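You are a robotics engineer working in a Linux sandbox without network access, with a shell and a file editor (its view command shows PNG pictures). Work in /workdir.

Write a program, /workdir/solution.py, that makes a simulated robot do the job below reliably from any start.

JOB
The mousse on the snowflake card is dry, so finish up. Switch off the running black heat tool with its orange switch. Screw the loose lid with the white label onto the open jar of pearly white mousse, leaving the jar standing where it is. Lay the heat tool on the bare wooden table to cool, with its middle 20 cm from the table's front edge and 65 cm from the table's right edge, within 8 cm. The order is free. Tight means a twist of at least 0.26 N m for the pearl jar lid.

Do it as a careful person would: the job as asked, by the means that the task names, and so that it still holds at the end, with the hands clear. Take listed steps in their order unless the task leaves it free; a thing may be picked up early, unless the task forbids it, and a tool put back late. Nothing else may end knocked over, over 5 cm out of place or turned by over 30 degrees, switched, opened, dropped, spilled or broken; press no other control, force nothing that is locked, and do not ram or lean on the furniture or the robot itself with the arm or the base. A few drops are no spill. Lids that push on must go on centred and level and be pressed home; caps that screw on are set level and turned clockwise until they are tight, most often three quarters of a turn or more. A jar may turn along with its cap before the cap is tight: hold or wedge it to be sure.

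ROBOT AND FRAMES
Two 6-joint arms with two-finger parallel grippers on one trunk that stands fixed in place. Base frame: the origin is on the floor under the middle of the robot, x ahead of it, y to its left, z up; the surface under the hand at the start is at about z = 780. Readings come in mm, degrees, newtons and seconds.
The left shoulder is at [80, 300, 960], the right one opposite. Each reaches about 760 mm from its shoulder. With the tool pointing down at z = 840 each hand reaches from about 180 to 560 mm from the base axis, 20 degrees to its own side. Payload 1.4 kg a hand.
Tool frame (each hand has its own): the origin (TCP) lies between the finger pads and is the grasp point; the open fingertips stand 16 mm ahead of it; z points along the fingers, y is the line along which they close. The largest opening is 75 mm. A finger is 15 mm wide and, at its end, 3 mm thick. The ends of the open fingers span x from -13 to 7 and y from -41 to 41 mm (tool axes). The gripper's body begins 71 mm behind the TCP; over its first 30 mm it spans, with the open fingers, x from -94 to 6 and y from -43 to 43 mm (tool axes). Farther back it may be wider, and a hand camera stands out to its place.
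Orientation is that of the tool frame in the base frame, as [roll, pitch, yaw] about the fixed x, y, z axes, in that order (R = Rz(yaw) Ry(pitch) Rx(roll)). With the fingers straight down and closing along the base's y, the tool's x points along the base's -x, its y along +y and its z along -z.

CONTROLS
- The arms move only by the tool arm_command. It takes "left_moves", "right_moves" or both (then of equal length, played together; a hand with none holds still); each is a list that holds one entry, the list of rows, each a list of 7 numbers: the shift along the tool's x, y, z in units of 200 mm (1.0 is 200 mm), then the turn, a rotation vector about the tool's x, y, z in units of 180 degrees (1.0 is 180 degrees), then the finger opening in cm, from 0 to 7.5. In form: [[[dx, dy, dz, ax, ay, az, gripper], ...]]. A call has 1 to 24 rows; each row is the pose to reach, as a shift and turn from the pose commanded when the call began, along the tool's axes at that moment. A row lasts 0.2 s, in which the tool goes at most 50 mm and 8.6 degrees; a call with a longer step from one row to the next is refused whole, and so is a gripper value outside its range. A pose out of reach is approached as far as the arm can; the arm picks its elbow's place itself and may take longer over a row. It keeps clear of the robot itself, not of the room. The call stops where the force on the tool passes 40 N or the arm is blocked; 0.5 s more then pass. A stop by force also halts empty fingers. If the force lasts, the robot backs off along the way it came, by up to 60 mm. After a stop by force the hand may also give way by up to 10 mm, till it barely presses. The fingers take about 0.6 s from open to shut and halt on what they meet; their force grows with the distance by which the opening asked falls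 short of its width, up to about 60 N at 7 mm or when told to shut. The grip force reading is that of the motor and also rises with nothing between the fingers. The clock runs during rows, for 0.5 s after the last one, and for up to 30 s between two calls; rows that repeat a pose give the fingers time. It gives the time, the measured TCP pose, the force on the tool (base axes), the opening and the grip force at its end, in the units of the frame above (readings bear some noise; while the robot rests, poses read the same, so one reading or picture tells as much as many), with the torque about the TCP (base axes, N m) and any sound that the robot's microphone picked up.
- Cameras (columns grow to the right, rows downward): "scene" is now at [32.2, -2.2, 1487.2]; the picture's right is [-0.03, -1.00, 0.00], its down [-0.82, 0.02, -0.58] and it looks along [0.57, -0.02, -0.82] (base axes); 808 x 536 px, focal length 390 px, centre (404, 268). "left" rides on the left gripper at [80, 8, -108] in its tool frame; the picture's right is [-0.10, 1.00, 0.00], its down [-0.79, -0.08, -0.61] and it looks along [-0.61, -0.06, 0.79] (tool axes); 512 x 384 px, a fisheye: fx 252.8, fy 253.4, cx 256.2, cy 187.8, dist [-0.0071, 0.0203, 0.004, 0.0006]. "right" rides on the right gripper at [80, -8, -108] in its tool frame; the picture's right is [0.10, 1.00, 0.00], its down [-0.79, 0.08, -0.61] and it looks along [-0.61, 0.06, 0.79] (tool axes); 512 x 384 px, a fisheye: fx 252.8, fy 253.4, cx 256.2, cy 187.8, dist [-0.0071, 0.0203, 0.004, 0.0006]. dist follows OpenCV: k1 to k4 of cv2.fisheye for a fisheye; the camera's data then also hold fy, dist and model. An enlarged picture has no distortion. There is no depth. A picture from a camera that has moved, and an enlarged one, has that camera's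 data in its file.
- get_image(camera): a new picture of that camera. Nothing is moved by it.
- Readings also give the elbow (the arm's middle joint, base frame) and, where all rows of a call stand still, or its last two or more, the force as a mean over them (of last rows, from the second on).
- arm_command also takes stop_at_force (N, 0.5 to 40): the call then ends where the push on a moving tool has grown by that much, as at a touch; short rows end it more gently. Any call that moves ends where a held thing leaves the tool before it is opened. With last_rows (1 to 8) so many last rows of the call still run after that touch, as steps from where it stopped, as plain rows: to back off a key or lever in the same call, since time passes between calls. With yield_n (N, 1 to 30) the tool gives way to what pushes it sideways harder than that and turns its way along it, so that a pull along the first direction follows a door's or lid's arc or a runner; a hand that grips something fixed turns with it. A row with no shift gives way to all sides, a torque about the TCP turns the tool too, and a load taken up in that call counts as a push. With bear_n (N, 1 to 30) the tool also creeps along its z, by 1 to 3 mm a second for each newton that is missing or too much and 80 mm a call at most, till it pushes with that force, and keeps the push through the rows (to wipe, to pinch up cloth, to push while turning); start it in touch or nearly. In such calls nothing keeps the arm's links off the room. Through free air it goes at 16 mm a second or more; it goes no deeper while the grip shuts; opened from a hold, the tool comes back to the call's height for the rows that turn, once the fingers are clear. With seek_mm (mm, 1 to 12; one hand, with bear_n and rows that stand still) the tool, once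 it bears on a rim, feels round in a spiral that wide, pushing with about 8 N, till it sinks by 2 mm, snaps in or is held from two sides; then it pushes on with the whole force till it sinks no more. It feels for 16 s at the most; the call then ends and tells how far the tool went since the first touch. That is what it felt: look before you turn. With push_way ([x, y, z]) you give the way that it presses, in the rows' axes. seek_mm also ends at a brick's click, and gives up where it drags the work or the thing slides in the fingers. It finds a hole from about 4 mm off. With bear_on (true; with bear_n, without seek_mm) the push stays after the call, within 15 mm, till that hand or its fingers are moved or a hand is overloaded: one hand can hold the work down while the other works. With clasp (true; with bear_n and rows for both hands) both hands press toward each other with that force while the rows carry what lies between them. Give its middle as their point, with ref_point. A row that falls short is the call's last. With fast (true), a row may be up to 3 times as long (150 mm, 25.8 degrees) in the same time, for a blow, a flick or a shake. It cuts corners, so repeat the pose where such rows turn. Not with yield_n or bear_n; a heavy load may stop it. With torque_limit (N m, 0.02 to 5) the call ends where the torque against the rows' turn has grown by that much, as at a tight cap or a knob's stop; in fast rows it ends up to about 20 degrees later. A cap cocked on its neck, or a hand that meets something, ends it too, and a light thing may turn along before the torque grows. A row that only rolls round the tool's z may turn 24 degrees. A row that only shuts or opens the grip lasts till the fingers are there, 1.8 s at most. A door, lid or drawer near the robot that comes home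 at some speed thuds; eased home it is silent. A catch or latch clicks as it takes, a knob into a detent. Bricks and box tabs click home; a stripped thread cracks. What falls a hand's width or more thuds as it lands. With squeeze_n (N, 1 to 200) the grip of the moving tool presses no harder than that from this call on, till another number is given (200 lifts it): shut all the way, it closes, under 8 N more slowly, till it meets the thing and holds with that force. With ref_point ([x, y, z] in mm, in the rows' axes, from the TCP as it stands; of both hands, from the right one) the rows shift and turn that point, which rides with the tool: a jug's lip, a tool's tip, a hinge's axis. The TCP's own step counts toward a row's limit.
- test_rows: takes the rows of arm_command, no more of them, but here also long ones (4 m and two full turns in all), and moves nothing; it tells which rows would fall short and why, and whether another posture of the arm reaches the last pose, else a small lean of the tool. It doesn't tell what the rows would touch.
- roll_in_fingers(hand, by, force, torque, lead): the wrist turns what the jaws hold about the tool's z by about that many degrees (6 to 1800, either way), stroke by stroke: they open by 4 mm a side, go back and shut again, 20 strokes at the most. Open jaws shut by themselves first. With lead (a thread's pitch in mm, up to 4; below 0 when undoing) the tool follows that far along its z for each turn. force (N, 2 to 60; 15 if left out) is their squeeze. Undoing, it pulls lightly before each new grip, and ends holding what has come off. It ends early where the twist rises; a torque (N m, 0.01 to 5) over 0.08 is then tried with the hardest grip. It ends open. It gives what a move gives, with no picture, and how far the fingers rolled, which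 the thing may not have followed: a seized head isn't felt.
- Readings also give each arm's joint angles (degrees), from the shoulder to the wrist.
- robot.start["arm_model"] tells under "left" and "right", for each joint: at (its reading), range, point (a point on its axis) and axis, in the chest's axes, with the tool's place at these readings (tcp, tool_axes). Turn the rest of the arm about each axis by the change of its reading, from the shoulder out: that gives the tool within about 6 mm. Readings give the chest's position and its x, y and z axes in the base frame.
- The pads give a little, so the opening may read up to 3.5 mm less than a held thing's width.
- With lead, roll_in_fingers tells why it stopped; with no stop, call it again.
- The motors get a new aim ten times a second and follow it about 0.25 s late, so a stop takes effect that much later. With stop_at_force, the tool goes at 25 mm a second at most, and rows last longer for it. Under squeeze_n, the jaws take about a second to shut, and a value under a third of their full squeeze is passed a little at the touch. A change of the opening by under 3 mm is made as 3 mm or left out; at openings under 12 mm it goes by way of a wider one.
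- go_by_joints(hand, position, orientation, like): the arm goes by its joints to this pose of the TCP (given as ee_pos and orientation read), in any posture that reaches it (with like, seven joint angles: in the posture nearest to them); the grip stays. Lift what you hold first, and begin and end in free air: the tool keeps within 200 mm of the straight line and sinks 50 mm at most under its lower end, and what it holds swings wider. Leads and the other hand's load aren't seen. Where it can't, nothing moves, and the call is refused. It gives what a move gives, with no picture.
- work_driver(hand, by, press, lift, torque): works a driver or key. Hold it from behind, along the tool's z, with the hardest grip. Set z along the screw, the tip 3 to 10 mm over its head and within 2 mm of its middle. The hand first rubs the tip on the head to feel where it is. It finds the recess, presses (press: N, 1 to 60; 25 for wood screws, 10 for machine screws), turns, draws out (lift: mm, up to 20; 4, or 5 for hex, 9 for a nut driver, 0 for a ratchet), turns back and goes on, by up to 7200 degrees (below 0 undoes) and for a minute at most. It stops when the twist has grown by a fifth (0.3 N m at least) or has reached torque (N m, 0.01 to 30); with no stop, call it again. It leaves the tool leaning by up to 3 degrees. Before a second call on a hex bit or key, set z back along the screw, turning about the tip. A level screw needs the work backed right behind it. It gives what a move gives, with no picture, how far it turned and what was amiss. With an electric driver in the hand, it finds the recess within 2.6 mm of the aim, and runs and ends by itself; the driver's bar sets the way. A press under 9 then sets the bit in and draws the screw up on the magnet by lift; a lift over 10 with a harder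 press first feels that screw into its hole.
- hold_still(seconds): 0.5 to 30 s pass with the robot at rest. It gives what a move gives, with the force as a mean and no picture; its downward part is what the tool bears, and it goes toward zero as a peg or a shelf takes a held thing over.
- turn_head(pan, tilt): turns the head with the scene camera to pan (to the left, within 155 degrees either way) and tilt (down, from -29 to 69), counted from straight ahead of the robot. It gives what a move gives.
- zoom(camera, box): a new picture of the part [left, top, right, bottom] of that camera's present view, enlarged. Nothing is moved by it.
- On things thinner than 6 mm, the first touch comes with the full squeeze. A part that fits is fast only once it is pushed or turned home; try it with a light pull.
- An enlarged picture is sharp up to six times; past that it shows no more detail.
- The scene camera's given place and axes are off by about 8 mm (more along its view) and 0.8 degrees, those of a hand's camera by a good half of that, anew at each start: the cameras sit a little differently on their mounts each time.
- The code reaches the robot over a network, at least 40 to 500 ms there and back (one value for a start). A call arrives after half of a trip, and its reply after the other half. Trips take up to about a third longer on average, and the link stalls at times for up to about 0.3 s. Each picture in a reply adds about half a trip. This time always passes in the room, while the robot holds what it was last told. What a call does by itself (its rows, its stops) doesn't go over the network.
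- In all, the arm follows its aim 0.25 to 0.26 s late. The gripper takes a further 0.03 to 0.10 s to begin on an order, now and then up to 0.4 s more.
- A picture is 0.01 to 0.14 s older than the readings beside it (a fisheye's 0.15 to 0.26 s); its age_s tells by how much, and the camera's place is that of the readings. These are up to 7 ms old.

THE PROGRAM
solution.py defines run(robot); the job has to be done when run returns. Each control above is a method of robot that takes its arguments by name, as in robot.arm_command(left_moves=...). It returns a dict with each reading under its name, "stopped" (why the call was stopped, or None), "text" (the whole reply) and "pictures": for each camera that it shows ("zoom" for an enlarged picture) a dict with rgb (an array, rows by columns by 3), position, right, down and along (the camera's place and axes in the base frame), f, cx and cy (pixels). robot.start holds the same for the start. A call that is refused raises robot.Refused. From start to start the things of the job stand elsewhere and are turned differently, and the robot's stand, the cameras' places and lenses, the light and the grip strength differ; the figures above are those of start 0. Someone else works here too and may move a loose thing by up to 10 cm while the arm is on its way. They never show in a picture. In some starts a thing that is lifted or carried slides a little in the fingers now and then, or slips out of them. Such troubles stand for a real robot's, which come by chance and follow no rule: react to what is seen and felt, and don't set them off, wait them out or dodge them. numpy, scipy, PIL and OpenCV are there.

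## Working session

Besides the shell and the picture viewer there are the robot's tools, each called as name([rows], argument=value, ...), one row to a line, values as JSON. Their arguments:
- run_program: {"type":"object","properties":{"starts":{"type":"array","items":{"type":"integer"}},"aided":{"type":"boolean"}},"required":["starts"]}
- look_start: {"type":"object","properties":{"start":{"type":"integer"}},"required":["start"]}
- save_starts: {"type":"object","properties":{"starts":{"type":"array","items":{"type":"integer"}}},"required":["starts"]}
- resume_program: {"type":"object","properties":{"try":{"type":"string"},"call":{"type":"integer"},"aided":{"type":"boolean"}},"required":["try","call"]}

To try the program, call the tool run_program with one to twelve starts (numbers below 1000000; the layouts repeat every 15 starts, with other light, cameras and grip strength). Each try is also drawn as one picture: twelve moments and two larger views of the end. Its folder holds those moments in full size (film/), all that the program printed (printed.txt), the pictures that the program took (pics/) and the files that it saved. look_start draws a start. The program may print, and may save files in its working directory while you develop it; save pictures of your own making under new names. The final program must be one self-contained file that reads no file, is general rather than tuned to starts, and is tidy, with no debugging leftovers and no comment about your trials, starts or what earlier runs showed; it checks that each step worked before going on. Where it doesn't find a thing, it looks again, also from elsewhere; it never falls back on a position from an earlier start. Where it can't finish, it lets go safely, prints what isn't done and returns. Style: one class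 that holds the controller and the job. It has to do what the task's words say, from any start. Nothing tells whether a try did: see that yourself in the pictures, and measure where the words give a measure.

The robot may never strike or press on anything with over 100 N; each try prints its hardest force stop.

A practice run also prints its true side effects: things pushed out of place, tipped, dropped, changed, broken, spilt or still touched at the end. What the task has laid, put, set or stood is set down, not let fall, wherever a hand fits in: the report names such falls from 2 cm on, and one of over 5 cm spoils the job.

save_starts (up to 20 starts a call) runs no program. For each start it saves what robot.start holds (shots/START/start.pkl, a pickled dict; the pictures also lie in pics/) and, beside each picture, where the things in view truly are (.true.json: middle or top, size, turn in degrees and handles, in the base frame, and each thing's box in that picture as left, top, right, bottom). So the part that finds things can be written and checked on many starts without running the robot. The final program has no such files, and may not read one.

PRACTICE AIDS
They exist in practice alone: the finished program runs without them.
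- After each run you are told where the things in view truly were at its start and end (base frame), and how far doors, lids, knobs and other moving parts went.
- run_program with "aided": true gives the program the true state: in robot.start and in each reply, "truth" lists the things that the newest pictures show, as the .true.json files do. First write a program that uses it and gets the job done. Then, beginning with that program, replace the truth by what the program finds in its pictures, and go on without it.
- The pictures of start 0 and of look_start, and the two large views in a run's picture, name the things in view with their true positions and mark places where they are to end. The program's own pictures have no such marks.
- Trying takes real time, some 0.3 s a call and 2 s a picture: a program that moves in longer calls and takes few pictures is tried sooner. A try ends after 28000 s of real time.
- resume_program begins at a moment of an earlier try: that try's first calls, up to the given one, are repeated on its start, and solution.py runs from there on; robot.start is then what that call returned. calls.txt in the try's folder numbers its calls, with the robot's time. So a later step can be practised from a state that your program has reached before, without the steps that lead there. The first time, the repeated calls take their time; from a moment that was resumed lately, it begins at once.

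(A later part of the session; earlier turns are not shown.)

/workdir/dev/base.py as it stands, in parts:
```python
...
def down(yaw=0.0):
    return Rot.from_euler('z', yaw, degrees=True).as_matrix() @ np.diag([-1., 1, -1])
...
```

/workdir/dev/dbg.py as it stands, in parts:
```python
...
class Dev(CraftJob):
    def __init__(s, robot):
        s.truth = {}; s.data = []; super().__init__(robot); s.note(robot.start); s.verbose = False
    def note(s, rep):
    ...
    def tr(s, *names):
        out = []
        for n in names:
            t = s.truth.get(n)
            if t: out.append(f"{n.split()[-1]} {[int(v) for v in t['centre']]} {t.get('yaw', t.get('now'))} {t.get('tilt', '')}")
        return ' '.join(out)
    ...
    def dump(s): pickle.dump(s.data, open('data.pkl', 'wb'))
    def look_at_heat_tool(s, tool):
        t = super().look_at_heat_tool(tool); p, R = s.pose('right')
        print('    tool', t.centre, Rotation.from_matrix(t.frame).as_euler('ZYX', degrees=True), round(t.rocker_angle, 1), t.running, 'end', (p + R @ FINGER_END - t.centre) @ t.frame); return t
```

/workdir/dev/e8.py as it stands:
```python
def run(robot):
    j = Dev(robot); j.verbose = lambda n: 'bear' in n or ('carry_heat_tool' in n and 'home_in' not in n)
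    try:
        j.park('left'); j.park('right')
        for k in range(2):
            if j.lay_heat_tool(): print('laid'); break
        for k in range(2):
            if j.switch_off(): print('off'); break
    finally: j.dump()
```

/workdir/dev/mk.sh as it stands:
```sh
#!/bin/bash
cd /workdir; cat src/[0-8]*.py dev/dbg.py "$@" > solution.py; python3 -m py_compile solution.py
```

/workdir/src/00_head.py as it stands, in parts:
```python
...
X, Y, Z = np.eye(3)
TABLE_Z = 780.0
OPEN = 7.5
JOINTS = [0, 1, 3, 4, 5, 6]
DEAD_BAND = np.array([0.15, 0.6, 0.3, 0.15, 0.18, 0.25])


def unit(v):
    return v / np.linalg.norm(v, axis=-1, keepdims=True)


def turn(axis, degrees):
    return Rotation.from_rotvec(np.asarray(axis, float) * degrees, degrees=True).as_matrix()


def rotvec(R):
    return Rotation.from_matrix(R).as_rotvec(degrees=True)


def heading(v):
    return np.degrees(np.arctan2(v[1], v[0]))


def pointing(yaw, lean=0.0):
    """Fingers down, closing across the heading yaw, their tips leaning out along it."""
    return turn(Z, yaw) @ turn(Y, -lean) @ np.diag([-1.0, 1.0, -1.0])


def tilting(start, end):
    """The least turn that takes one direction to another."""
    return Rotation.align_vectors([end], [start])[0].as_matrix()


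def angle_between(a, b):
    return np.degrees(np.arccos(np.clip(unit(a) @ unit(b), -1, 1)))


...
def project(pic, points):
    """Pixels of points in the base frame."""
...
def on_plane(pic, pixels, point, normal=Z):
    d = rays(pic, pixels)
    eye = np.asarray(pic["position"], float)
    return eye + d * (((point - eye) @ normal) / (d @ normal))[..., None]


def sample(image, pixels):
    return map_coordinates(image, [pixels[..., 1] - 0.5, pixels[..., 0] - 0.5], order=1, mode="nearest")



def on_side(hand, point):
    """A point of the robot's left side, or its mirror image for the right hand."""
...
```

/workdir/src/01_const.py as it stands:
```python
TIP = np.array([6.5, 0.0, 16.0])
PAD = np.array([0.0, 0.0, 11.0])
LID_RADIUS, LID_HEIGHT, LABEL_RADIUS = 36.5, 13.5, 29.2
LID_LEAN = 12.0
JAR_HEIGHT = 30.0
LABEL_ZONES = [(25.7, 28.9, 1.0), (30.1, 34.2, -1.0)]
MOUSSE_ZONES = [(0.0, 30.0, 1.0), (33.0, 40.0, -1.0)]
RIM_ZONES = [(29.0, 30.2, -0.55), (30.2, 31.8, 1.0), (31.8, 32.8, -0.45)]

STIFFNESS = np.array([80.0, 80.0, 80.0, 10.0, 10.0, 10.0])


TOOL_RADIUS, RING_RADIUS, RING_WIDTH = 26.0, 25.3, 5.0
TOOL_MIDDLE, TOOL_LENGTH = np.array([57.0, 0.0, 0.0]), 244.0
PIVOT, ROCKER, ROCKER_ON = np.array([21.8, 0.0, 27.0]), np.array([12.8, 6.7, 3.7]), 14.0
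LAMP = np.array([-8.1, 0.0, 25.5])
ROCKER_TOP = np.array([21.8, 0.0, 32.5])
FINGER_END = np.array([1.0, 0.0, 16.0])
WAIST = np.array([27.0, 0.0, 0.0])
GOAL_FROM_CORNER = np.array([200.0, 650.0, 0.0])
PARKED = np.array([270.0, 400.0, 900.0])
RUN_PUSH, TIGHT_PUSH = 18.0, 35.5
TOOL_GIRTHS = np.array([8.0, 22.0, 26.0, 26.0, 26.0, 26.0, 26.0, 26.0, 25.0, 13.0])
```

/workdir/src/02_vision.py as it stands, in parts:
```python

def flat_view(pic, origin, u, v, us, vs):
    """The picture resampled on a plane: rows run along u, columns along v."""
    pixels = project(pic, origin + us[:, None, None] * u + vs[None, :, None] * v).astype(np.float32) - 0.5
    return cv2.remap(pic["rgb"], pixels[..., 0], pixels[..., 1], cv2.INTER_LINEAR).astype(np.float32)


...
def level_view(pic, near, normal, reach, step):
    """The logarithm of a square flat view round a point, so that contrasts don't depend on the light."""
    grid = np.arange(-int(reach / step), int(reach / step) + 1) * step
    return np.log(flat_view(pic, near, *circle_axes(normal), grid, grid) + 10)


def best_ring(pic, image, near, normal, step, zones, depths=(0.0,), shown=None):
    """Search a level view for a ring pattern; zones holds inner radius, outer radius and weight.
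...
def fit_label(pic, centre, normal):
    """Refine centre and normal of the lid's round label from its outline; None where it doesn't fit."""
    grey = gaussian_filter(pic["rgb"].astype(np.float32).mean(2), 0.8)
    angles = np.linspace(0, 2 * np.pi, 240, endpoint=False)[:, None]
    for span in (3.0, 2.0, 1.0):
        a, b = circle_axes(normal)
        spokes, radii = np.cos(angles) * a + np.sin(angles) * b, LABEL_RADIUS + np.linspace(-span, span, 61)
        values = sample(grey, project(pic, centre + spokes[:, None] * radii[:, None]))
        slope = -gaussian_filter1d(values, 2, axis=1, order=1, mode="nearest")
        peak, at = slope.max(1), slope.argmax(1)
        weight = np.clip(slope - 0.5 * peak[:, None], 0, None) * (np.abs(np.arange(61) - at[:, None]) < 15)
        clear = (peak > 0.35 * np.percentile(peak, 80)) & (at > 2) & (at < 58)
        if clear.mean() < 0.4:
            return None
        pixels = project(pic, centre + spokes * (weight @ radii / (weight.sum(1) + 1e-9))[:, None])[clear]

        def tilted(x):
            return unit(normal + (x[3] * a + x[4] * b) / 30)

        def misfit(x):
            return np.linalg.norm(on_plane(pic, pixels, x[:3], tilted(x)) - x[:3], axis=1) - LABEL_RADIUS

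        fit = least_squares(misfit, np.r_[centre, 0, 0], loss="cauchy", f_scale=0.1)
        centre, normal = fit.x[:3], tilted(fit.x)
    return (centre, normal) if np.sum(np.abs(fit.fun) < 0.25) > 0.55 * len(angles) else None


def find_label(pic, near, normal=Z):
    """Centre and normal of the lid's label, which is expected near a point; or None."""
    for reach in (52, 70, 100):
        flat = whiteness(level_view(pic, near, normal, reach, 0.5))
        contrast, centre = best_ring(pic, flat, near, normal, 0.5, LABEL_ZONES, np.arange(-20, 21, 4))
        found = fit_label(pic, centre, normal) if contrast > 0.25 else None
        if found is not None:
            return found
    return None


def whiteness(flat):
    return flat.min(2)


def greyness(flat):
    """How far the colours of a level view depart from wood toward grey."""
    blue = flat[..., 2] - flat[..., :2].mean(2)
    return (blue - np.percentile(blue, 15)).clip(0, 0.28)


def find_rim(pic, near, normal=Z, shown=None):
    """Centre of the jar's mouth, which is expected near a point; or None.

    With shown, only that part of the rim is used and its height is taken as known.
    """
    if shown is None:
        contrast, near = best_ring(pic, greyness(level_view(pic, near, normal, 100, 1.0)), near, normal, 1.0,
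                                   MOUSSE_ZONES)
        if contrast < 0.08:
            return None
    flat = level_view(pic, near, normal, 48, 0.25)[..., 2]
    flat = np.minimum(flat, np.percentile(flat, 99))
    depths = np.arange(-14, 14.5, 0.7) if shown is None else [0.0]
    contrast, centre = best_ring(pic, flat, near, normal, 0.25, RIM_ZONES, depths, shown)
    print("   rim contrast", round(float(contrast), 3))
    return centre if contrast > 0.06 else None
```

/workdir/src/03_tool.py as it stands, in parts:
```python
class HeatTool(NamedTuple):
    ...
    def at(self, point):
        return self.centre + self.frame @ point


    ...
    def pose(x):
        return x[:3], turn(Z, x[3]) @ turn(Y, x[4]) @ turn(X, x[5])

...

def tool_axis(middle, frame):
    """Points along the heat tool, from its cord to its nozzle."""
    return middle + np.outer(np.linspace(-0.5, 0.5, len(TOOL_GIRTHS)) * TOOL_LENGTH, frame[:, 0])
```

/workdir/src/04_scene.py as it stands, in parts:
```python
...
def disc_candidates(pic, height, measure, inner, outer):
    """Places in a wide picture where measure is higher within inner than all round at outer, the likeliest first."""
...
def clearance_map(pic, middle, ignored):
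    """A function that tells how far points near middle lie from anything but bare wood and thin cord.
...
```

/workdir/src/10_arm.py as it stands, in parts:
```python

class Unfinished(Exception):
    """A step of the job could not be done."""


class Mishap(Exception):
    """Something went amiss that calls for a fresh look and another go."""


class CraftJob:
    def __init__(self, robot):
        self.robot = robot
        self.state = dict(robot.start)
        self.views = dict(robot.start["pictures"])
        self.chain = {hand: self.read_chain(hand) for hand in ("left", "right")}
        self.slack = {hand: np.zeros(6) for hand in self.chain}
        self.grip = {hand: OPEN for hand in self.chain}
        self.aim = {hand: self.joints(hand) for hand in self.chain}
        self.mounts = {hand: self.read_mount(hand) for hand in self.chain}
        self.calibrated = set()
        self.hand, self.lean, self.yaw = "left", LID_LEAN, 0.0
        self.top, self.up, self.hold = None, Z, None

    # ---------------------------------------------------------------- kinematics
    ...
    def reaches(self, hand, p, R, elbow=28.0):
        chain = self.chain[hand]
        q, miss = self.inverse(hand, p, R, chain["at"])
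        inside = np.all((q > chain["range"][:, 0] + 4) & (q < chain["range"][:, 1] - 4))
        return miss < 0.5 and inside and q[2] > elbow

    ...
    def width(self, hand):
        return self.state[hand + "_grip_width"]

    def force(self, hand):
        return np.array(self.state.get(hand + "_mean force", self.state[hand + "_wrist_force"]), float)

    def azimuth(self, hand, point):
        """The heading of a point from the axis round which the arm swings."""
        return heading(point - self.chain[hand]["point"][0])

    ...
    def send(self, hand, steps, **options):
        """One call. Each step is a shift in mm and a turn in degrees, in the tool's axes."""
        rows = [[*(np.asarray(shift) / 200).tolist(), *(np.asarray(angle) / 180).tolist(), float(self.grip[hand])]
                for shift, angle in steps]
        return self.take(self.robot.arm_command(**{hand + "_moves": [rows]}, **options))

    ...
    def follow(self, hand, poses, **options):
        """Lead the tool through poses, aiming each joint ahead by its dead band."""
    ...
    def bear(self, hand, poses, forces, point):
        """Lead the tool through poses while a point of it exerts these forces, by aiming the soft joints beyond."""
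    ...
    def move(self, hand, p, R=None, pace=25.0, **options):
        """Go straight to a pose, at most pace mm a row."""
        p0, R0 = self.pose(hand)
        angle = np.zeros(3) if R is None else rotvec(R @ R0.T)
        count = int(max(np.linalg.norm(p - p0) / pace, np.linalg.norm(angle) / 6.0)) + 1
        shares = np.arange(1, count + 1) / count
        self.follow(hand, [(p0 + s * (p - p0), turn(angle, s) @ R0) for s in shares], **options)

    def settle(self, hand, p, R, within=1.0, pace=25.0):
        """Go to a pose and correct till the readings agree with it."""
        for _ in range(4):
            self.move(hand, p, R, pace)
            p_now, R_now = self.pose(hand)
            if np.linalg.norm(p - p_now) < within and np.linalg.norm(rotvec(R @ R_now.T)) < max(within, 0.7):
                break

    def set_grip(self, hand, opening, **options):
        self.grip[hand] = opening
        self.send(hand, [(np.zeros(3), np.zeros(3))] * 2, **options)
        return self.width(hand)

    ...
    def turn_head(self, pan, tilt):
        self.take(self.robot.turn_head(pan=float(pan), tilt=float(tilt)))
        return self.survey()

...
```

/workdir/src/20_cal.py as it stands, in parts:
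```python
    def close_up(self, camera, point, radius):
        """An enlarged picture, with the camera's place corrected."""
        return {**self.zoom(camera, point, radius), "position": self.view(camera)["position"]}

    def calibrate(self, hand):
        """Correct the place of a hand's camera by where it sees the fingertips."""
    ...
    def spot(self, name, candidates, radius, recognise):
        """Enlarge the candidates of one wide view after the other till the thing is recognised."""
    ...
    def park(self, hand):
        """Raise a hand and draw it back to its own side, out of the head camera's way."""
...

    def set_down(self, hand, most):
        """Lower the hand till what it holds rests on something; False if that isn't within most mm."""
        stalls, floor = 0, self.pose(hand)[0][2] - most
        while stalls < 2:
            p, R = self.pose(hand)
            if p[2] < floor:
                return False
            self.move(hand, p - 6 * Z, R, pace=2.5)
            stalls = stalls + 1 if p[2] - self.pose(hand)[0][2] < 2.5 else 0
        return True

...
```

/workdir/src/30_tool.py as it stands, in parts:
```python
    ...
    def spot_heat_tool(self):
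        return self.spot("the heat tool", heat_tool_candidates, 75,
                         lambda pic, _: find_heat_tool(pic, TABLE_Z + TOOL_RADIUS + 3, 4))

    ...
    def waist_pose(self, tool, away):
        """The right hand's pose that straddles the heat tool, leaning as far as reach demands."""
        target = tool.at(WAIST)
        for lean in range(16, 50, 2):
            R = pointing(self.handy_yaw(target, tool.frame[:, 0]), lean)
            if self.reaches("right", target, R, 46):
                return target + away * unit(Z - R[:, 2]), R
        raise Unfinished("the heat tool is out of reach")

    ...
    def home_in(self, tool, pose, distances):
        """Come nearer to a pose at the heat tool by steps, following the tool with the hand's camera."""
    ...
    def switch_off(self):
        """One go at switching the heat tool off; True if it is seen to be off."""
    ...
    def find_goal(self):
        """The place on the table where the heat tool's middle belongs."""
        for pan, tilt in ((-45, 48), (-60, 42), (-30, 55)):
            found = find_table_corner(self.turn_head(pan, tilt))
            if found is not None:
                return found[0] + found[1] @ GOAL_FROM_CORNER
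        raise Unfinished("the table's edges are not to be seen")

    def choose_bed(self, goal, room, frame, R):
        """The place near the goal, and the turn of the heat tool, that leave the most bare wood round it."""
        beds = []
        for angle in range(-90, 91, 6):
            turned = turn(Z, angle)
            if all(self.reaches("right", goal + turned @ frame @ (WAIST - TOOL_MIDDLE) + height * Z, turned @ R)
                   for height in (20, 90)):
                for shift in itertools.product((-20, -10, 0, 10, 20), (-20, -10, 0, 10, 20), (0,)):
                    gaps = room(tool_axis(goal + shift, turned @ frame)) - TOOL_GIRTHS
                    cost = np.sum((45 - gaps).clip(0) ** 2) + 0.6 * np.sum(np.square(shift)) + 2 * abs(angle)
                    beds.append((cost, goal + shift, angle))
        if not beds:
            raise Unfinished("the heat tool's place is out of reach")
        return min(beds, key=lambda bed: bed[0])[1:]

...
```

```bash
cd /workdir && python3 - <<'E'
import re
def sub(f,a,b,n=1):
    s=open(f).read(); assert s.count(a)>=1,(f,a); open(f,'w').write(s.replace(a,b))
open('src/01_const.py','w').write('''

class Unfinished(Exception):
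    """A step of the job could not be done."""


class Mishap(Exception):
    """Something went amiss that calls for a fresh look and another go."""
''')
sub('src/10_arm.py','''class Unfinished(Exception):
    """A step of the job could not be done."""


class Mishap(Exception):
    """Something went amiss that calls for a fresh look and another go."""

''','')
sub('src/00_head.py','''TABLE_Z = 780.0
OPEN = 7.5
JOINTS = [0, 1, 3, 4, 5, 6]
DEAD_BAND = np.array([0.15, 0.6, 0.3, 0.15, 0.18, 0.25])
''','''TABLE_Z = 780.0
GOAL_FROM_CORNER = np.array([200.0, 650.0, 0.0])

# The arms. Points of the fingers are in the tool's frame; stiffness is in N m a radian.
JOINTS = [0, 1, 3, 4, 5, 6]
DEAD_BAND = np.array([0.15, 0.6, 0.3, 0.15, 0.18, 0.25])
STIFFNESS = np.array([80.0, 80.0, 80.0, 10.0, 10.0, 10.0])
PARKED = np.array([270.0, 400.0, 900.0])
TIP, FINGER_END, PAD = np.array([6.5, 0.0, 16.0]), np.array([1.0, 0.0, 16.0]), np.array([0.0, 0.0, 11.0])
OPEN, SQUEEZE = 7.5, 55.0

# The heat tool. Points are in the frame of its orange ring: x to the nozzle, z to the rocker.
TOOL_RADIUS, RING_RADIUS, RING_WIDTH = 26.0, 25.3, 5.0
TOOL_MIDDLE, WAIST, LAMP = np.array([57.0, 0.0, 0.0]), np.array([23.0, 0.0, 0.0]), np.array([-8.1, 0.0, 25.5])
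PIVOT, ROCKER_TOP = np.array([21.8, 0.0, 27.0]), np.array([21.8, 0.0, 32.5])
ROCKER, ROCKER_ON = np.array([12.8, 6.7, 3.7]), 14.0
TOOL_PARTS = np.vstack([np.outer(np.linspace(-65, 179, 10), X), [61.0, -54.0, 0.0]])
TOOL_GIRTHS = np.array([8.0, 22.0, 26.0, 26.0, 26.0, 26.0, 26.0, 26.0, 25.0, 13.0, 3.0])

# The jar and its lid. A zone is a ring's inner radius, outer radius and weight.
JAR_RADIUS, JAR_HEIGHT, THREAD_PITCH = 35.0, 30.0, 4.0
LID_RADIUS, LID_HEIGHT, LABEL_RADIUS = 36.5, 13.5, 29.2
LABEL_ZONES = [(25.7, 28.9, 1.0), (30.1, 34.2, -1.0)]
MOUSSE_ZONES = [(0.0, 30.0, 1.0), (33.0, 40.0, -1.0)]
RIM_ZONES = [(29.0, 30.2, -0.55), (30.2, 31.8, 1.0), (31.8, 32.8, -0.45)]
LID_LEAN, LID_PUSH = 12.0, 35.0
TIGHT, TWIST = 0.26, 0.33
''')
sub('src/00_head.py','''order=1, mode="nearest")



def on_side''','''order=1, mode="nearest")


def on_side''')
sub('src/03_tool.py','''

def tool_axis(middle, frame):
    """Points along the heat tool, from its cord to its nozzle."""
    return middle + np.outer(np.linspace(-0.5, 0.5, len(TOOL_GIRTHS)) * TOOL_LENGTH, frame[:, 0])
''','')
sub('src/03_tool.py','''        return self.centre + self.frame @ point
''','''        return self.centre + point @ self.frame.T
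''')
sub('src/10_arm.py','''        self.hand, self.lean, self.yaw = "left", LID_LEAN, 0.0
        self.top, self.up, self.hold = None, Z, None
''','''        self.goal = self.room = self.jar = None
        self.lid = Lid(np.zeros(3), Z)
        self.running_torques, self.threaded, self.tight = [], False, False
''')
sub('src/02_vision.py','''
def flat_view(''','''

class Lid(NamedTuple):
    """The lid as seen: the middle of its label and the label's normal."""
    top: np.ndarray
    up: np.ndarray


def flat_view(''')
sub('src/02_vision.py','return (centre, normal) if np.sum','return Lid(centre, normal) if np.sum')
sub('src/02_vision.py','''    """Centre and normal of the lid's label, which is expected near a point; or None."""
    for reach in (52, 70, 100):
        flat = whiteness(level_view(pic, near, normal, reach, 0.5))
        contrast, centre = best_ring(pic, flat, near, normal, 0.5, LABEL_ZONES, np.arange(-20, 21, 4))
        found = fit_label(pic, centre, normal) if contrast > 0.25 else None
''','''    """The lid, whose label is expected near a point; or None."""
    for reach in (52, 70, 100, 170):
        flat = whiteness(level_view(pic, near, normal, reach, 0.5))
        contrast, centre = best_ring(pic, flat, near, normal, 0.5, LABEL_ZONES, np.arange(-32, 21, 4))
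        print("   label contrast", round(float(contrast), 2))
        found = fit_label(pic, centre, normal) if contrast > 0.6 else None
''')
s=open('src/20_cal.py').read()
s=s[:s.index('    def set_down')]+'''    def set_down(self, hand):
        """Lower the hand till what it holds rests on something, and ease off."""
        lags = []
        while len(lags) < 2 and self.pose(hand)[0][2] > TABLE_Z:
            p, R = self.pose(hand)
            self.move(hand, p - 6 * Z, R, pace=2.5)
            lag = 6 - (p[2] - self.pose(hand)[0][2])
            lags = lags + [lag] if lag > 3.5 else []
        self.send(hand, [(0.8 * sum(lags) * self.pose(hand)[1][2], np.zeros(3))] * 2)

    def holds(self, hand):
        return self.grip[hand] == 0 and self.width(hand) > 30

    def let_go(self, hand):
        """Set down whatever a hand holds, open it and park it."""
        if self.holds(hand):
            self.set_down(hand)
        if self.grip[hand] != OPEN:
            self.set_grip(hand, OPEN)
        self.park(hand)
'''
open('src/20_cal.py','w').write(s)
sub('src/30_tool.py','range(16, 50, 2)','range(34, 52, 2)')
s=open('src/30_tool.py').read()
s=s[:s.index('    def choose_bed')]+'''    def choose_bed(self, frame, R):
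        """The place near the goal, and the turn of the heat tool, that leave the most bare wood round it."""
        beds = []
        for angle in range(-90, 91, 6):
            turned = turn(Z, angle)
            if all(self.reaches("right", self.goal + turned @ frame @ (WAIST - TOOL_MIDDLE) + height * Z, turned @ R)
                   for height in (20, 90)):
                for shift in itertools.product(range(-24, 25, 8), range(-24, 25, 8), (0,)):
                    gaps = self.room(self.goal + shift + (TOOL_PARTS - TOOL_MIDDLE) @ (turned @ frame).T) - TOOL_GIRTHS
                    cost = np.sum((65 - gaps).clip(0) ** 2) + np.sum(np.square(shift)) + 2 * abs(angle)
                    beds.append((cost, self.goal + shift, angle))
        if not beds:
            raise Unfinished("the heat tool's place is out of reach")
        return min(beds, key=lambda bed: bed[0])[1:]

    def carry_heat_tool(self, spotted):
        """Take the heat tool by its waist, carry it low over the table and set it down."""
        self.move("right", *self.waist_pose(spotted, 120))
        tool = self.home_in(spotted, self.waist_pose, (85, 45))
        p, R = self.waist_pose(tool, 0)
        middle = tool.at(TOOL_MIDDLE)
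        bed, angle = self.choose_bed(tool.frame, R)
        unmoved = np.linalg.norm(tool.centre - spotted.centre) < 35
        shift = (bed - (spotted.at(TOOL_MIDDLE) if unmoved else middle)) * [1, 1, 0]
        self.settle("right", p, R, within=2.5, pace=8)
        if abs(self.set_grip("right", 0, squeeze_n=SQUEEZE) - 2 * TOOL_RADIUS) > 6:
            raise Mishap("the fingers missed the heat tool")
        p, R = self.pose("right")
        self.settle("right", p + 18 * Z, R, within=5, pace=4)
        shares = np.linspace(0, 1, int(max(np.linalg.norm(shift) / 12, abs(angle) / 3)) + 2)[1:]
        self.follow("right", [(middle + s * shift + 18 * Z + turn(Z, s * angle) @ (p - middle), turn(Z, s * angle) @ R)
                              for s in shares])
        self.let_go("right")

    def lay_heat_tool(self):
        """One go at laying the heat tool in its place; True if it is seen to lie there."""
        if self.goal is None:
            self.goal = self.find_goal()
        tool = self.spot_heat_tool()
        if np.linalg.norm((tool.at(TOOL_MIDDLE) - self.goal)[:2]) < 48 and self.room is not None:
            if np.all(self.room(tool.at(TOOL_PARTS)) > TOOL_GIRTHS):
                return True
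        self.room = clearance_map(self.turn_head(-15, 58), self.goal, tool.at(TOOL_PARTS[:-1]))
        self.calibrate("right")
        self.carry_heat_tool(tool)
        return False
'''
open('src/30_tool.py','w').write(s)
open('src/40_lid.py','w').write('''
    # ---------------------------------------------------------------- the lid

    def spot_lid(self):
        def recognise(pic, place):
            lid = find_label(pic, place)
            return None if lid is None else Lid(on_plane(pic, project(pic, lid.top), place), Z)

        return self.spot("the lid", lambda pic: disc_candidates(pic, TABLE_Z + LID_HEIGHT, whiteness, 26, 33), 75,
                         recognise)

    def spot_jar(self):
        def recognise(pic, place):
            rim = find_rim(pic, place) if np.linalg.norm(place - self.lid.top) > 50 else None
            return None if rim is None else on_plane(pic, project(pic, rim), place)

        return self.spot("the open jar", lambda pic: disc_candidates(pic, TABLE_Z + JAR_HEIGHT, greyness, 28, 46), 75,
                         recognise)

    @staticmethod
    def lid_pose(lid, yaw, beyond, above):
        """The hand's pose whose pads stand so far beyond and above the middle of the lid's label."""
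        level = tilting(Z, lid.up)
        R = level @ pointing(yaw, LID_LEAN)
        return lid.top + level @ turn(Z, yaw) @ [beyond, 0, above] - R @ PAD, R

    def swing(self, hand, top):
        """The hand's yaws, counted from the arm's heading, at which it can take a lid at this place."""
        return [twist for twist in range(-105, 106, 15)
                if all(self.reaches(hand, *self.lid_pose(Lid(top, Z), self.azimuth(hand, top) + twist, *where))
                       for where in ((0, -5), (22, -5), (22, 50)))]

    def choose_grasp(self):
        """The hand and its yaw at the lid: a long stroke at the jar, with the fingers clear of the jar beside it."""
        fingers = np.array([[beyond, side, 0] for beyond in (-8, 20, 46) for side in (-42, 42)])
        grasps = []
        for hand in self.chain:
            at_jar = self.swing(hand, self.jar)
            for twist in set(at_jar) & set(self.swing(hand, self.lid.top)):
                yaw = self.azimuth(hand, self.lid.top) + twist
                gap = np.linalg.norm((self.lid.top + fingers @ turn(Z, yaw).T - self.jar)[:, :2], axis=1).min()
                crowding = 0 if self.lid_is_on_jar() else max(JAR_RADIUS + 25 - gap, 0) ** 2
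                stretch = np.linalg.norm(self.jar + self.lid.top - 2 * self.chain[hand]["point"][0])
                grasps.append((crowding + stretch / 2 - (twist - min(at_jar)), hand, yaw))
        if not grasps:
            raise Unfinished("no hand reaches both the lid and the jar")
        return min(grasps)[1:]

    def lid_is_on_jar(self):
        return self.jar is not None and np.linalg.norm((self.lid.top - self.jar)[:2]) < 55

    def look_at_lid(self, hand):
        """Find the lid anew with a hand's camera; gives how far it lies from where it was thought to be."""
        for radius in (58, 190):
            lid = find_label(self.close_up(hand, self.lid.top, radius), *self.lid)
            if lid is not None:
                moved, self.lid = np.linalg.norm(lid.top - self.lid.top), lid
                return moved
        raise Mishap("the hand's camera doesn't show the lid")

    def grasp_lid(self, hand, yaw):
        """The lid is barely narrower than the open fingers: go down past its middle, slide back to it and shut."""
        for above, slack in ((25, 8.0), (-4.5, 4.0)):
            self.settle(hand, *self.lid_pose(self.lid, yaw, 22, above), within=slack / 2.5, pace=12)
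            if self.look_at_lid(hand) > 2 * slack:
                raise Mishap("the lid has moved")
        self.settle(hand, *self.lid_pose(self.lid, yaw, 0, -4.5), within=1.5, pace=4)
        if abs(self.set_grip(hand, 0, squeeze_n=SQUEEZE) - 2 * LID_RADIUS + 1.5) > 3:
            raise Mishap("the fingers missed the lid")

    def hold(self, hand):
        """How the lid sits in the fingers: the middle and the normal of its label in the tool's frame."""
        p, R = self.pose(hand)
        return Lid((self.lid.top - p) @ R, self.lid.up @ R)

    def feel_lid(self, hand, held):
        p, R = self.pose(hand)
        self.lid = Lid(p + R @ held.top, R @ held.up)

    def bring_lid(self, hand, rim, level, yaw, beyond, gap, **how):
        """Hold the lid level, so far beyond the jar's mouth and with this gap under it."""
        held, R = self.hold(hand), pointing(yaw, LID_LEAN)
        R = tilting(R @ held.up, level) @ R
        self.settle(hand, rim + tilting(Z, level) @ turn(Z, yaw) @ [beyond, 0, gap + LID_HEIGHT] - R @ held.top, R, **how)
        self.feel_lid(hand, held)

    def look_at_rim(self, hand, rim, level, partly):
        """Find the held lid and the jar's mouth in one picture; gives the middle of the mouth."""
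        for radius in (62, 190):
            pic = self.close_up(hand, (rim + self.lid.top) / 2, radius + np.linalg.norm(rim - self.lid.top) / 3)
            lid = find_label(pic, *self.lid)
            if lid is None:
                continue
            self.lid, bottom = lid, lid.top - LID_HEIGHT * lid.up

            def shown(points):
                return np.linalg.norm(on_plane(pic, project(pic, points), bottom, lid.up) - bottom, axis=-1) > LID_RADIUS + 3

            found = find_rim(pic, rim, level, shown if partly else None, radius)
            if found is not None:
                return found
        raise Mishap("the hand's camera doesn't show the lid over the jar")

    def press_lid(self, hand, angle, pushes):
        """Turn the lid clockwise from where it is while bearing down on it; gives the torque against the turn."""
        (_, R), held, (top, up) = self.pose(hand), self.hold(hand), self.lid
        turns = [(a / 360 * THREAD_PITCH, turn(up, -a) @ R) for a in np.linspace(0, angle, len(pushes) + 1)[1:]]
        self.bear(hand, [(top - sunk * up - turned @ held.top, turned) for sunk, turned in turns],
                  -np.outer(pushes, up), held.top)
        self.feel_lid(hand, held)
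        return np.array(self.state[hand + "_torque"]) @ self.lid.up

    def set_lid_on(self, hand, yaw):
        """Carry the grasped lid to the jar and lower it over the neck."""
        start, on_jar = self.lid, self.lid_is_on_jar()
        level = start.up if angle_between(start.up, Z) < 6 and not on_jar else Z
        rim = np.r_[self.jar[:2], TABLE_Z + JAR_HEIGHT]
        self.look_at_lid(hand)
        self.bring_lid(hand, np.r_[start.top[:2], rim[2]], level, yaw, 0, 18, within=5, pace=8)
        swung = self.azimuth(hand, rim) - self.azimuth(hand, start.top)
        level, yaw = turn(Z, swung) @ level, yaw + swung
        for _ in range(4):
            self.bring_lid(hand, rim, level, yaw, 55, 18, within=5, pace=15)
            before, rim = rim, self.look_at_rim(hand, rim, level, False)
            if np.linalg.norm(rim - before) > 30:
                continue
            self.bring_lid(hand, rim, level, yaw, 16, 11, within=2, pace=8)
            rim = self.look_at_rim(hand, rim, level, True)
            self.jar = rim
            self.bring_lid(hand, rim, level, yaw, 0, 5, within=0.9, pace=5)
            self.move(hand, self.pose(hand)[0] - 12 * level, pace=3)
            self.press_lid(hand, 0, [4, 8])
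            return rim, level
''')
E
```

```text
(no output)
```

```bash
cd /workdir && python3 - <<'E'
def sub(f,a,b,n=1):
    s=open(f).read(); assert s.count(a)>=1,(f,a); open(f,'w').write(s.replace(a,b))
sub('src/10_arm.py','''        self.lid = Lid(np.zeros(3), Z)
        self.running_torques, self.threaded, self.tight = [], False, False
''','''        self.threaded, self.torques, self.twist = False, [], 0.0
''')
sub('src/02_vision.py','''def find_rim(pic, near, normal=Z, shown=None):
    """Centre of the jar's mouth, which is expected near a point; or None.

    With shown, only that part of the rim is used and its height is taken as known.
    """
    if shown is None:
        contrast, near = best_ring(pic, greyness(level_view(pic, near, normal, 100, 1.0)), near, normal, 1.0,
                                   MOUSSE_ZONES)
        if contrast < 0.08:
            return None
    flat = level_view(pic, near, normal, 48, 0.25)[..., 2]
    flat = np.minimum(flat, np.percentile(flat, 99))
    depths = np.arange(-14, 14.5, 0.7) if shown is None else [0.0]
    contrast, centre = best_ring(pic, flat, near, normal, 0.25, RIM_ZONES, depths, shown)
    print("   rim contrast", round(float(contrast), 3))
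    return centre if contrast > 0.06 else None
''','''def find_rim(pic, near, normal=Z, lid=None):
    """Centre of the jar's mouth, which is expected near a point; or None.

    With a lid that hides most of it, only the rest of the rim is used and its height is taken as known.
    """
    def shown(points):
        bottom = lid.top - LID_HEIGHT * lid.up
        return np.linalg.norm(on_plane(pic, project(pic, points), bottom, lid.up) - bottom, axis=-1) > LID_RADIUS + 3

    if lid is None:
        flat = greyness(level_view(pic, near, normal, 100, 1.0))
        contrast, near = best_ring(pic, flat, near, normal, 1.0, MOUSSE_ZONES)
        if contrast < 0.08:
            return None
    flat = level_view(pic, near, normal, 48, 0.25)[..., 2]
    flat = np.minimum(flat, np.percentile(flat, 99))
    how = (np.arange(-14, 14.5, 0.7),) if lid is None else ([0.0], shown)
    contrast, centre = best_ring(pic, flat, near, normal, 0.25, RIM_ZONES, *how)
    print("   rim contrast", round(float(contrast), 3))
    return centre if contrast > 0.06 else None
''')
open('src/40_lid.py','w').write('''
    # ---------------------------------------------------------------- the lid

    def spot_lid(self):
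        def recognise(pic, place):
            lid = find_label(pic, place)
            return None if lid is None else Lid(on_plane(pic, project(pic, lid.top), place), Z)

        return self.spot("the lid", lambda pic: disc_candidates(pic, TABLE_Z + LID_HEIGHT, whiteness, 26, 33), 75,
                         recognise)

    def spot_jar(self, lid):
        def candidates(pic):
            places = disc_candidates(pic, TABLE_Z + JAR_HEIGHT, greyness, 28, 46)
            return [place for place in places if np.linalg.norm(place - lid.top) > 50]

        def recognise(pic, place):
            rim = find_rim(pic, place)
            return None if rim is None else on_plane(pic, project(pic, rim), place)

        return self.spot("the open jar", candidates, 75, recognise)

    def lies_on_jar(self, lid):
        return self.jar is not None and np.linalg.norm((lid.top - self.jar)[:2]) < 55

    @staticmethod
    def lid_pose(lid, yaw, beyond, above):
        """The hand's pose whose pads stand so far beyond and above the middle of the lid's label."""
        level = tilting(Z, lid.up)
        R = level @ pointing(yaw, LID_LEAN)
        return lid.top + level @ turn(Z, yaw) @ [beyond, 0, above] - R @ PAD, R

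    def swing(self, hand, top):
        """The hand's yaws, counted from the arm's heading, at which it can take a lid at this place."""
        return [angle for angle in range(-105, 106, 15)
                if all(self.reaches(hand, *self.lid_pose(Lid(top, Z), self.azimuth(hand, top) + angle, *where))
                       for where in ((0, -5), (22, -5), (22, 50)))]

    def choose_grasp(self, lid):
        """The hand and its yaw at the lid: for a long stroke at the jar, with the fingers clear of the jar."""
        fingers = np.array([[beyond, side, 0] for beyond in (-8, 20, 46) for side in (-42, 42)])
        grasps = []
        for hand, chain in self.chain.items():
            at_jar = self.swing(hand, self.jar)
            for angle in set(at_jar) & set(self.swing(hand, lid.top)):
                yaw = self.azimuth(hand, lid.top) + angle
                gap = np.linalg.norm((lid.top + fingers @ turn(Z, yaw).T - self.jar)[:, :2], axis=1).min()
                crowding = 0 if self.lies_on_jar(lid) else max(JAR_RADIUS + 25 - gap, 0) ** 2
                stretch = np.linalg.norm((self.jar + lid.top) / 2 - chain["point"][0])
                grasps.append((crowding + stretch - (angle - min(at_jar)), hand, yaw))
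        if not grasps:
            raise Unfinished("no hand reaches both the lid and the jar")
        return min(grasps)[1:]

    def in_hand(self, hand, lid):
        """A lid in the tool's frame."""
        p, R = self.pose(hand)
        return Lid((lid.top - p) @ R, lid.up @ R)

    def in_base(self, hand, held):
        p, R = self.pose(hand)
        return Lid(p + R @ held.top, R @ held.up)

    def look_at_lid(self, hand, lid):
        for radius in (58, 190):
            found = find_label(self.close_up(hand, lid.top, radius), *lid)
            if found is not None:
                return found
        raise Mishap("the hand's camera doesn't show the lid")

    def grasp_lid(self, hand, lid, yaw):
        """The lid is barely narrower than the open fingers: go down past its middle, slide back to it and shut.

        Gives the lid as it lay, and as it is held.
        """
        for above, slack in ((25, 8.0), (-4.5, 4.0)):
            self.settle(hand, *self.lid_pose(lid, yaw, 22, above), within=slack / 2.5, pace=12)
            before, lid = lid, self.look_at_lid(hand, lid)
            if np.linalg.norm(lid.top - before.top) > 2 * slack:
                raise Mishap("the lid has moved")
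        self.settle(hand, *self.lid_pose(lid, yaw, 0, -4.5), within=1.5, pace=4)
        if abs(self.set_grip(hand, 0, squeeze_n=SQUEEZE) - 2 * LID_RADIUS + 1.5) > 3:
            raise Mishap("the fingers missed the lid")
        return lid, self.in_hand(hand, self.look_at_lid(hand, lid))

    def bring_lid(self, hand, held, mouth, yaw, beyond, gap, **how):
        """Hold the lid parallel to the jar's mouth, so far beyond it and with this gap between them."""
        R = pointing(yaw, LID_LEAN)
        R = tilting(R @ held.up, mouth.up) @ R
        top = mouth.top + tilting(Z, mouth.up) @ turn(Z, yaw) @ [beyond, 0, gap + LID_HEIGHT]
        self.settle(hand, top - R @ held.top, R, **how)

    def look_at_mouth(self, hand, held, mouth, hidden):
        """Find the held lid and the jar's mouth anew, in one picture."""
        lid = self.in_base(hand, held)
        pic = self.close_up(hand, (lid.top + mouth.top) / 2, 52 + np.linalg.norm(lid.top - mouth.top) / 2)
        lid = find_label(pic, *lid)
        rim = None if lid is None else find_rim(pic, *mouth, lid if hidden else None)
        if rim is None:
            raise Mishap("the hand's camera doesn't show the lid over the jar")
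        return self.in_hand(hand, lid), Lid(rim, mouth.up)

    def press_lid(self, hand, held, angle, pushes):
        """Turn the lid clockwise from where it is while bearing down on it; gives the torque against the turn."""
        R, (top, up) = self.pose(hand)[1], self.in_base(hand, held)
        turns = [(a / 360 * THREAD_PITCH, turn(up, -a) @ R) for a in np.linspace(0, angle, len(pushes) + 1)[1:]]
        self.bear(hand, [(top - sunk * up - turned @ held.top, turned) for sunk, turned in turns],
                  -np.outer(pushes, up), held.top)
        return np.array(self.state[hand + "_torque"]) @ up

    def set_lid_on(self, hand, lid, held, yaw):
        """Carry the lid low to the jar and lower it over the neck; gives how it is held in the end."""
        level = lid.up if angle_between(lid.up, Z) < 6 and not self.lies_on_jar(lid) else Z
        swung = self.azimuth(hand, self.jar) - self.azimuth(hand, lid.top)
        mouth = Lid(self.jar, turn(Z, swung) @ level)
        over_start = hand, held, Lid(np.r_[lid.top[:2], self.jar[2]], level), yaw, 0, 18
        self.bring_lid(*over_start, within=5, pace=8)
        try:
            for _ in range(3):
                for beyond, gap in ((55, 18), (55, 18), (16, 11)):
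                    self.bring_lid(hand, held, mouth, yaw + swung, beyond, gap, within=gap / 5, pace=12)
                    held, mouth = self.look_at_mouth(hand, held, mouth, beyond < 40)
                self.bring_lid(hand, held, mouth, yaw + swung, 0, 5, within=0.9, pace=5)
                self.move(hand, self.pose(hand)[0] - 12 * mouth.up, pace=3)
                self.press_lid(hand, held, 0, [4, 8])
                print("   sunk to", (self.in_base(hand, held).top - mouth.top) @ mouth.up)
                if (self.in_base(hand, held).top - mouth.top) @ mouth.up < LID_HEIGHT - 4:
                    self.threaded, self.torques = True, []
                    return held
                self.press_lid(hand, held, 0, [4, 0])
                self.bring_lid(hand, held, mouth, yaw + swung, 0, 18, within=5, pace=8)
            raise Mishap("the lid doesn't go over the jar's neck")
        except Mishap:
            if self.holds(hand):
                self.bring_lid(*over_start, within=5, pace=12)
            raise

    def turn_lid(self, hand, held):
        """One stroke. The push keeps the jar from turning along. True once the lid has gone as far as it will."""
        push, tightened = LID_PUSH - 6, 0
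        self.press_lid(hand, held, 0, np.linspace(8, push, 5))
        while self.twist < TWIST and tightened < 40:
            (p, R), up = self.pose(hand), self.in_base(hand, held).up
            if not self.reaches(hand, p, turn(up, -15) @ R):
                break
            push = min(push + 0.7 * (LID_PUSH - self.force(hand) @ up), LID_PUSH + 10)
            angle = 15 if self.twist < 0.08 else 5
            self.torques.append(self.press_lid(hand, held, angle, [push] * 3))
            self.twist = self.torques[-1] - np.median(self.torques[:8])
            tightened = tightened + angle if self.twist > 0.08 else 0
        self.press_lid(hand, held, -10 * self.twist, np.linspace(push, 0, 6)[1:])
        return self.twist >= TWIST or tightened >= 40

    def screw_lid(self, hand, held):
        """Turn the lid stroke by stroke till it is tight."""
        for _ in range(6):
            done = self.turn_lid(hand, held)
            lid, R = self.in_base(hand, held), self.pose(hand)[1]
            self.set_grip(hand, OPEN)
            azimuth = self.azimuth(hand, lid.top)
            start = azimuth + (heading(-R[:, 0]) - azimuth + 180) % 360 - 180
            yaw = azimuth + (0 if done else max(self.swing(hand, lid.top), default=0))
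            self.move(hand, *self.lid_pose(lid, start, 16, 0), pace=5)
            self.move(hand, *self.lid_pose(lid, start, 22, 28), pace=10)
            self.follow(hand, [self.lid_pose(lid, a, 22, 28) for a in np.linspace(start, yaw, 36)[1:]])
            if done:
                return
            held = self.grasp_lid(hand, lid, yaw)[1]
        self.threaded = False
        raise Mishap("the lid doesn't take the thread")

    def close_jar(self):
        """One go at closing the jar; True if the lid was felt to be tight and is seen on the jar."""
        lid = self.spot_lid()
        if self.threaded and self.twist > TIGHT:
            return True
        if self.threaded:
            self.jar = np.r_[lid.top[:2], TABLE_Z + JAR_HEIGHT]
        elif not self.lies_on_jar(lid):
            self.jar = self.spot_jar(lid)
        hand, yaw = self.choose_grasp(lid)
        self.calibrate(hand)
        self.move(hand, *self.lid_pose(lid, yaw, 22, 75))
        lid, held = self.grasp_lid(hand, self.look_at_lid(hand, lid), yaw)
        self.screw_lid(hand, held if self.threaded else self.set_lid_on(hand, lid, held, yaw))
        self.park(hand)
        return False
''')
open('src/50_job.py','w').write('''
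    # ---------------------------------------------------------------- the job

    def clear_hands(self):
        for hand in self.chain:
            for _ in range(3):
                try:
                    self.let_go(hand)
                    break
                except (Mishap, self.robot.Refused) as trouble:
                    print(f"While clearing the {hand} hand: {trouble}")

    def attempt(self, step):
        """Repeat a step till it is seen to be done; False if that can't be reached."""
        for _ in range(6):
            try:
                if step():
                    return True
            except (Mishap, Unfinished, self.robot.Refused) as trouble:
                print(f"Trouble: {trouble}")
                self.clear_hands()
                if isinstance(trouble, Unfinished):
                    break
        return False

    def run(self):
        """The switch is within easy reach only once the tool is laid. A second round checks that all still holds."""
        steps = {"laying the heat tool in its place": self.lay_heat_tool,
                 "switching the heat tool off": self.switch_off,
                 "screwing the lid on tight": self.close_jar}
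        self.clear_hands()
        for _ in range(2):
            undone = [name for name, step in steps.items() if not self.attempt(step)]
        print("Not done: " + "; ".join(undone) if undone else "The job is done.")
''')
sub('dev/dbg.py','''    def look_at_heat_tool''','''    def look_at_lid(s, hand, lid):
        t = super().look_at_lid(hand, lid)
        if s.loud: print('    lid', t.top, np.degrees(t.up[:2]), 'rel', s.in_hand(hand, t).top)
        return t
    def look_at_mouth(s, hand, *a):
        h, m = super().look_at_mouth(hand, *a)
        if s.loud: print('    mouth', m.top, 'held', h.top, np.degrees(h.up[:2]), s.tr('pearl jar lid', 'pearl mousse jar'))
        return h, m
    def look_at_heat_tool''')
sub('dev/dbg.py','s.verbose = False','s.verbose = False; s.loud = True')
sub('dev/dbg.py',"        print('    tool'","        if s.loud: print('    tool'")
open('dev/e8.py','w').write('''def run(robot):
    j = Dev(robot); j.verbose = lambda n: 'bear' in n or ('carry_heat_tool' in n and 'home_in' not in n and 'park' not in n)
    try:
        j.clear_hands()
        for k in range(2):
            if j.lay_heat_tool(): print('laid'); break
        for k in range(2):
            if j.switch_off(): print('off'); break
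    finally: j.dump()
''')
E
dev/mk.sh dev/e8.py
```

```text
(no output)
```

run_program(starts=[8], aided=true)

```text
start 8: the program ran to its end; ended at 81 s after 63 calls; force stops 0; side effects: harm booked: mousse smeared (snow card, law craft: 0.0 to 0.0152); picture: runs/015_start8/film.png
truly, at the start (base frame, mm): heat tool switch middle [617.0, -53.0, 841.0], turned to 14.0 degrees (shut 0.0, open 14.0); pearl mousse jar middle [477.0, 96.0, 795.0], turned -6.0 degrees; heat tool middle [641.0, -28.0, 813.0], turned 45.0 degrees; craft table middle [702.0, 50.0, 390.0], turned -90.0 degrees; pearl jar lid middle [440.0, 210.0, 787.0], turned -90.0 degrees; craft spatula middle [400.0, 454.0, 786.0], turned -90.0 degrees; plain teal card middle [595.0, 435.0, 780.0], its own corners [[536.0, 501.0, 780.0], [546.0, 361.0, 780.0], [654.0, 369.0, 780.0], [644.0, 509.0, 780.0]], 100% lying open; heat tool cord middle [655.0, -359.0, 788.0]; left tape strip middle [643.0, 54.0, 789.0], turned -90.0 degrees; heat tool plug middle [680.0, -525.0, 828.0], turned -90.0 degrees; right tape strip middle [683.0, -82.0, 789.0], turned -90.0 degrees; white card middle [730.0, 440.0, 780.0], its own corners [[682.0, 514.0, 780.0], [670.0, 375.0, 780.0], [778.0, 366.0, 780.0], [790.0, 505.0, 780.0]], 100% lying open; wire stand middle [682.0, -52.0, 813.0], turned to 0.0 degrees (shut 0.0, open 65.0); teal snowflake card middle [712.0, 96.0, 787.0], its own corners [[625.0, 112.0, 787.0], [718.0, 7.0, 788.0], [798.0, 79.0, 787.0], [706.0, 184.0, 787.0]], 100% lying open; snowflake stencil middle [677.0, -7.0, 787.0], turned -84.0 degrees; glass craft mat middle [733.0, 41.0, 783.0], turned -90.0 degrees
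truly, at the end (base frame, mm): heat tool switch middle [439.0, -200.0, 834.0], turned to -0.1 degrees (shut 0.0, open 14.0); pearl mousse jar middle [477.0, 96.0, 795.0], turned -6.0 degrees; heat tool middle [449.0, -167.0, 806.0], turned 71.0 degrees; craft table middle [702.0, 50.0, 390.0], turned -90.0 degrees; craft spatula middle [400.0, 454.0, 786.0], turned -90.0 degrees; pearl jar lid middle [440.0, 210.0, 787.0], turned -90.0 degrees; wire stand middle [496.0, -170.0, 804.0], turned to 0.0 degrees (shut 0.0, open 65.0); plain teal card middle [595.0, 435.0, 780.0], its own corners [[536.0, 501.0, 780.0], [546.0, 361.0, 780.0], [654.0, 369.0, 780.0], [644.0, 509.0, 780.0]], 100% lying open; heat tool cord middle [623.0, -400.0, 788.0]; heat tool plug middle [680.0, -525.0, 828.0], turned -90.0 degrees
truly, parts that move: heat tool switch turns from 0 (shut) to 14 (open) degrees: 14 at the start, -2.2 to 14 on the way, -0.1 at the end; wire stand turns from 0 (shut) to 65 (open) degrees: 0 at the start, 0 to 0 on the way, 0 at the end
 stand [678, -53, 825] 0.0  
y_heat_tool/carry_heat_tool/settle r t 27.2 [617.6 -49.4 822.8] F [ 0.1  0.6 -4.1] T [-6.  2.  7.] w 51.5 tool [638, -29, 821] 45.0 1 switch [614, -53, 850] 14.0  stand [679, -53, 821] 0.0  
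y_heat_tool/carry_heat_tool/settle r t 28.5 [618.2 -48.2 827.2] F [ 0.4 -0.6 -4.8] T [-3.  2. -2.] w 51.5 tool [639, -28, 825] 45.0 1 switch [615, -52, 854] 14.0  stand [679, -52, 825] 0.0  
lay_heat_tool/carry_heat_tool r t 33.5 [ 436.2 -199.3  825.3] F [ 3.5  1.4 -5.1] T [-12.   5.  -4.] w 51.5 tool [445, -171, 823] 70.0 3 switch [433, -202, 853] 14.0  stand [492, -175, 824] 0.0  
ol/carry_heat_tool/let_go/set_down r t 34.9 [ 432.2 -200.   819. ] F [-0.2  0.2 -1.1] T [-10.  10.  -1.] w 51.5 tool [441, -171, 817] 70.0 3 switch [429, -202, 847] 14.0  stand [488, -176, 817] 0.0  
ol/carry_heat_tool/let_go/set_down r t 36.2 [ 429.8 -200.4  812.4] F [ 0.4  0.5 -0.9] T [-12.  10.   1.] w 51.5 tool [439, -172, 811] 70.0 3 switch [427, -203, 841] 14.0  stand [486, -176, 811] 0.0  
ol/carry_heat_tool/let_go/set_down r t 37.6 [ 431.8 -198.8  808.9] F [-1.   1.   1.1] T [-2.  6.  3.] w 51.5 tool [441, -170, 808] 71.0 3 switch [429, -202, 837] 14.0  stand [488, -175, 809] 0.0  
ol/carry_heat_tool/let_go/set_down r t 39.0 [ 434.7 -197.   807.3] F [-0.1  0.1  2.7] T [9. 6. 2.] w 51.5 tool [444, -168, 807] 71.0 2 switch [432, -200, 836] 14.0  stand [491, -172, 808] 0.0  
ol/carry_heat_tool/let_go/set_down r t 40.4 [ 437.9 -194.4  805.3] F [-0.6  0.3  5.5] T [-6. 16.  0.] w 51.5 tool [447, -166, 806] 71.0 2 switch [435, -198, 834] 14.0  stand [494, -170, 808] 0.0  
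laid
    tool [ 428.4 -215.7  800.3] [71.3 -2.3  0.5] 22.3 True end [ 22.  -17.4  83.1]
    tool [ 430.  -215.1  802.5] [71.5 -2.6  0.3] 19.8 True end [20.7  2.  77. ]
    tool [ 430.2 -216.7  802.7] [71.5 -2.5  0.1] 17.4 True end [23.5  1.1 53.9]
switch_off/level_rocker/bear r t 67.3 [ 437.  -198.2  856.3] F [-1.7 -0.3  3.8] T [-10.  -2.  -4.] w 14.5 tool [448, -166, 806] 71.0 1 switch [436, -199, 834] 13.8  stand [495, -170, 807] 0.0  
switch_off/level_rocker/bear r t 69.5 [ 436.3 -199.9  852.6] F [ 0.4 -0.2 13.5] T [ 2. -5. -3.] w 14.5 tool [448, -166, 806] 71.0 1 switch [436, -199, 834] -2.2  stand [495, -170, 807] 0.0  
switch_off/level_rocker/bear r t 71.6 [ 436.1 -198.5  854.5] F [3.9 0.1 2.6] T [-3.  6.  3.] w 14.5 tool [448, -166, 806] 71.0 1 switch [436, -199, 834] -0.2  stand [495, -170, 807] 0.0  
    tool [ 432.4 -218.9  801. ] [71.5 -2.1  2.1] -6.1 False end [23.4  5.7 55.5]
off
```

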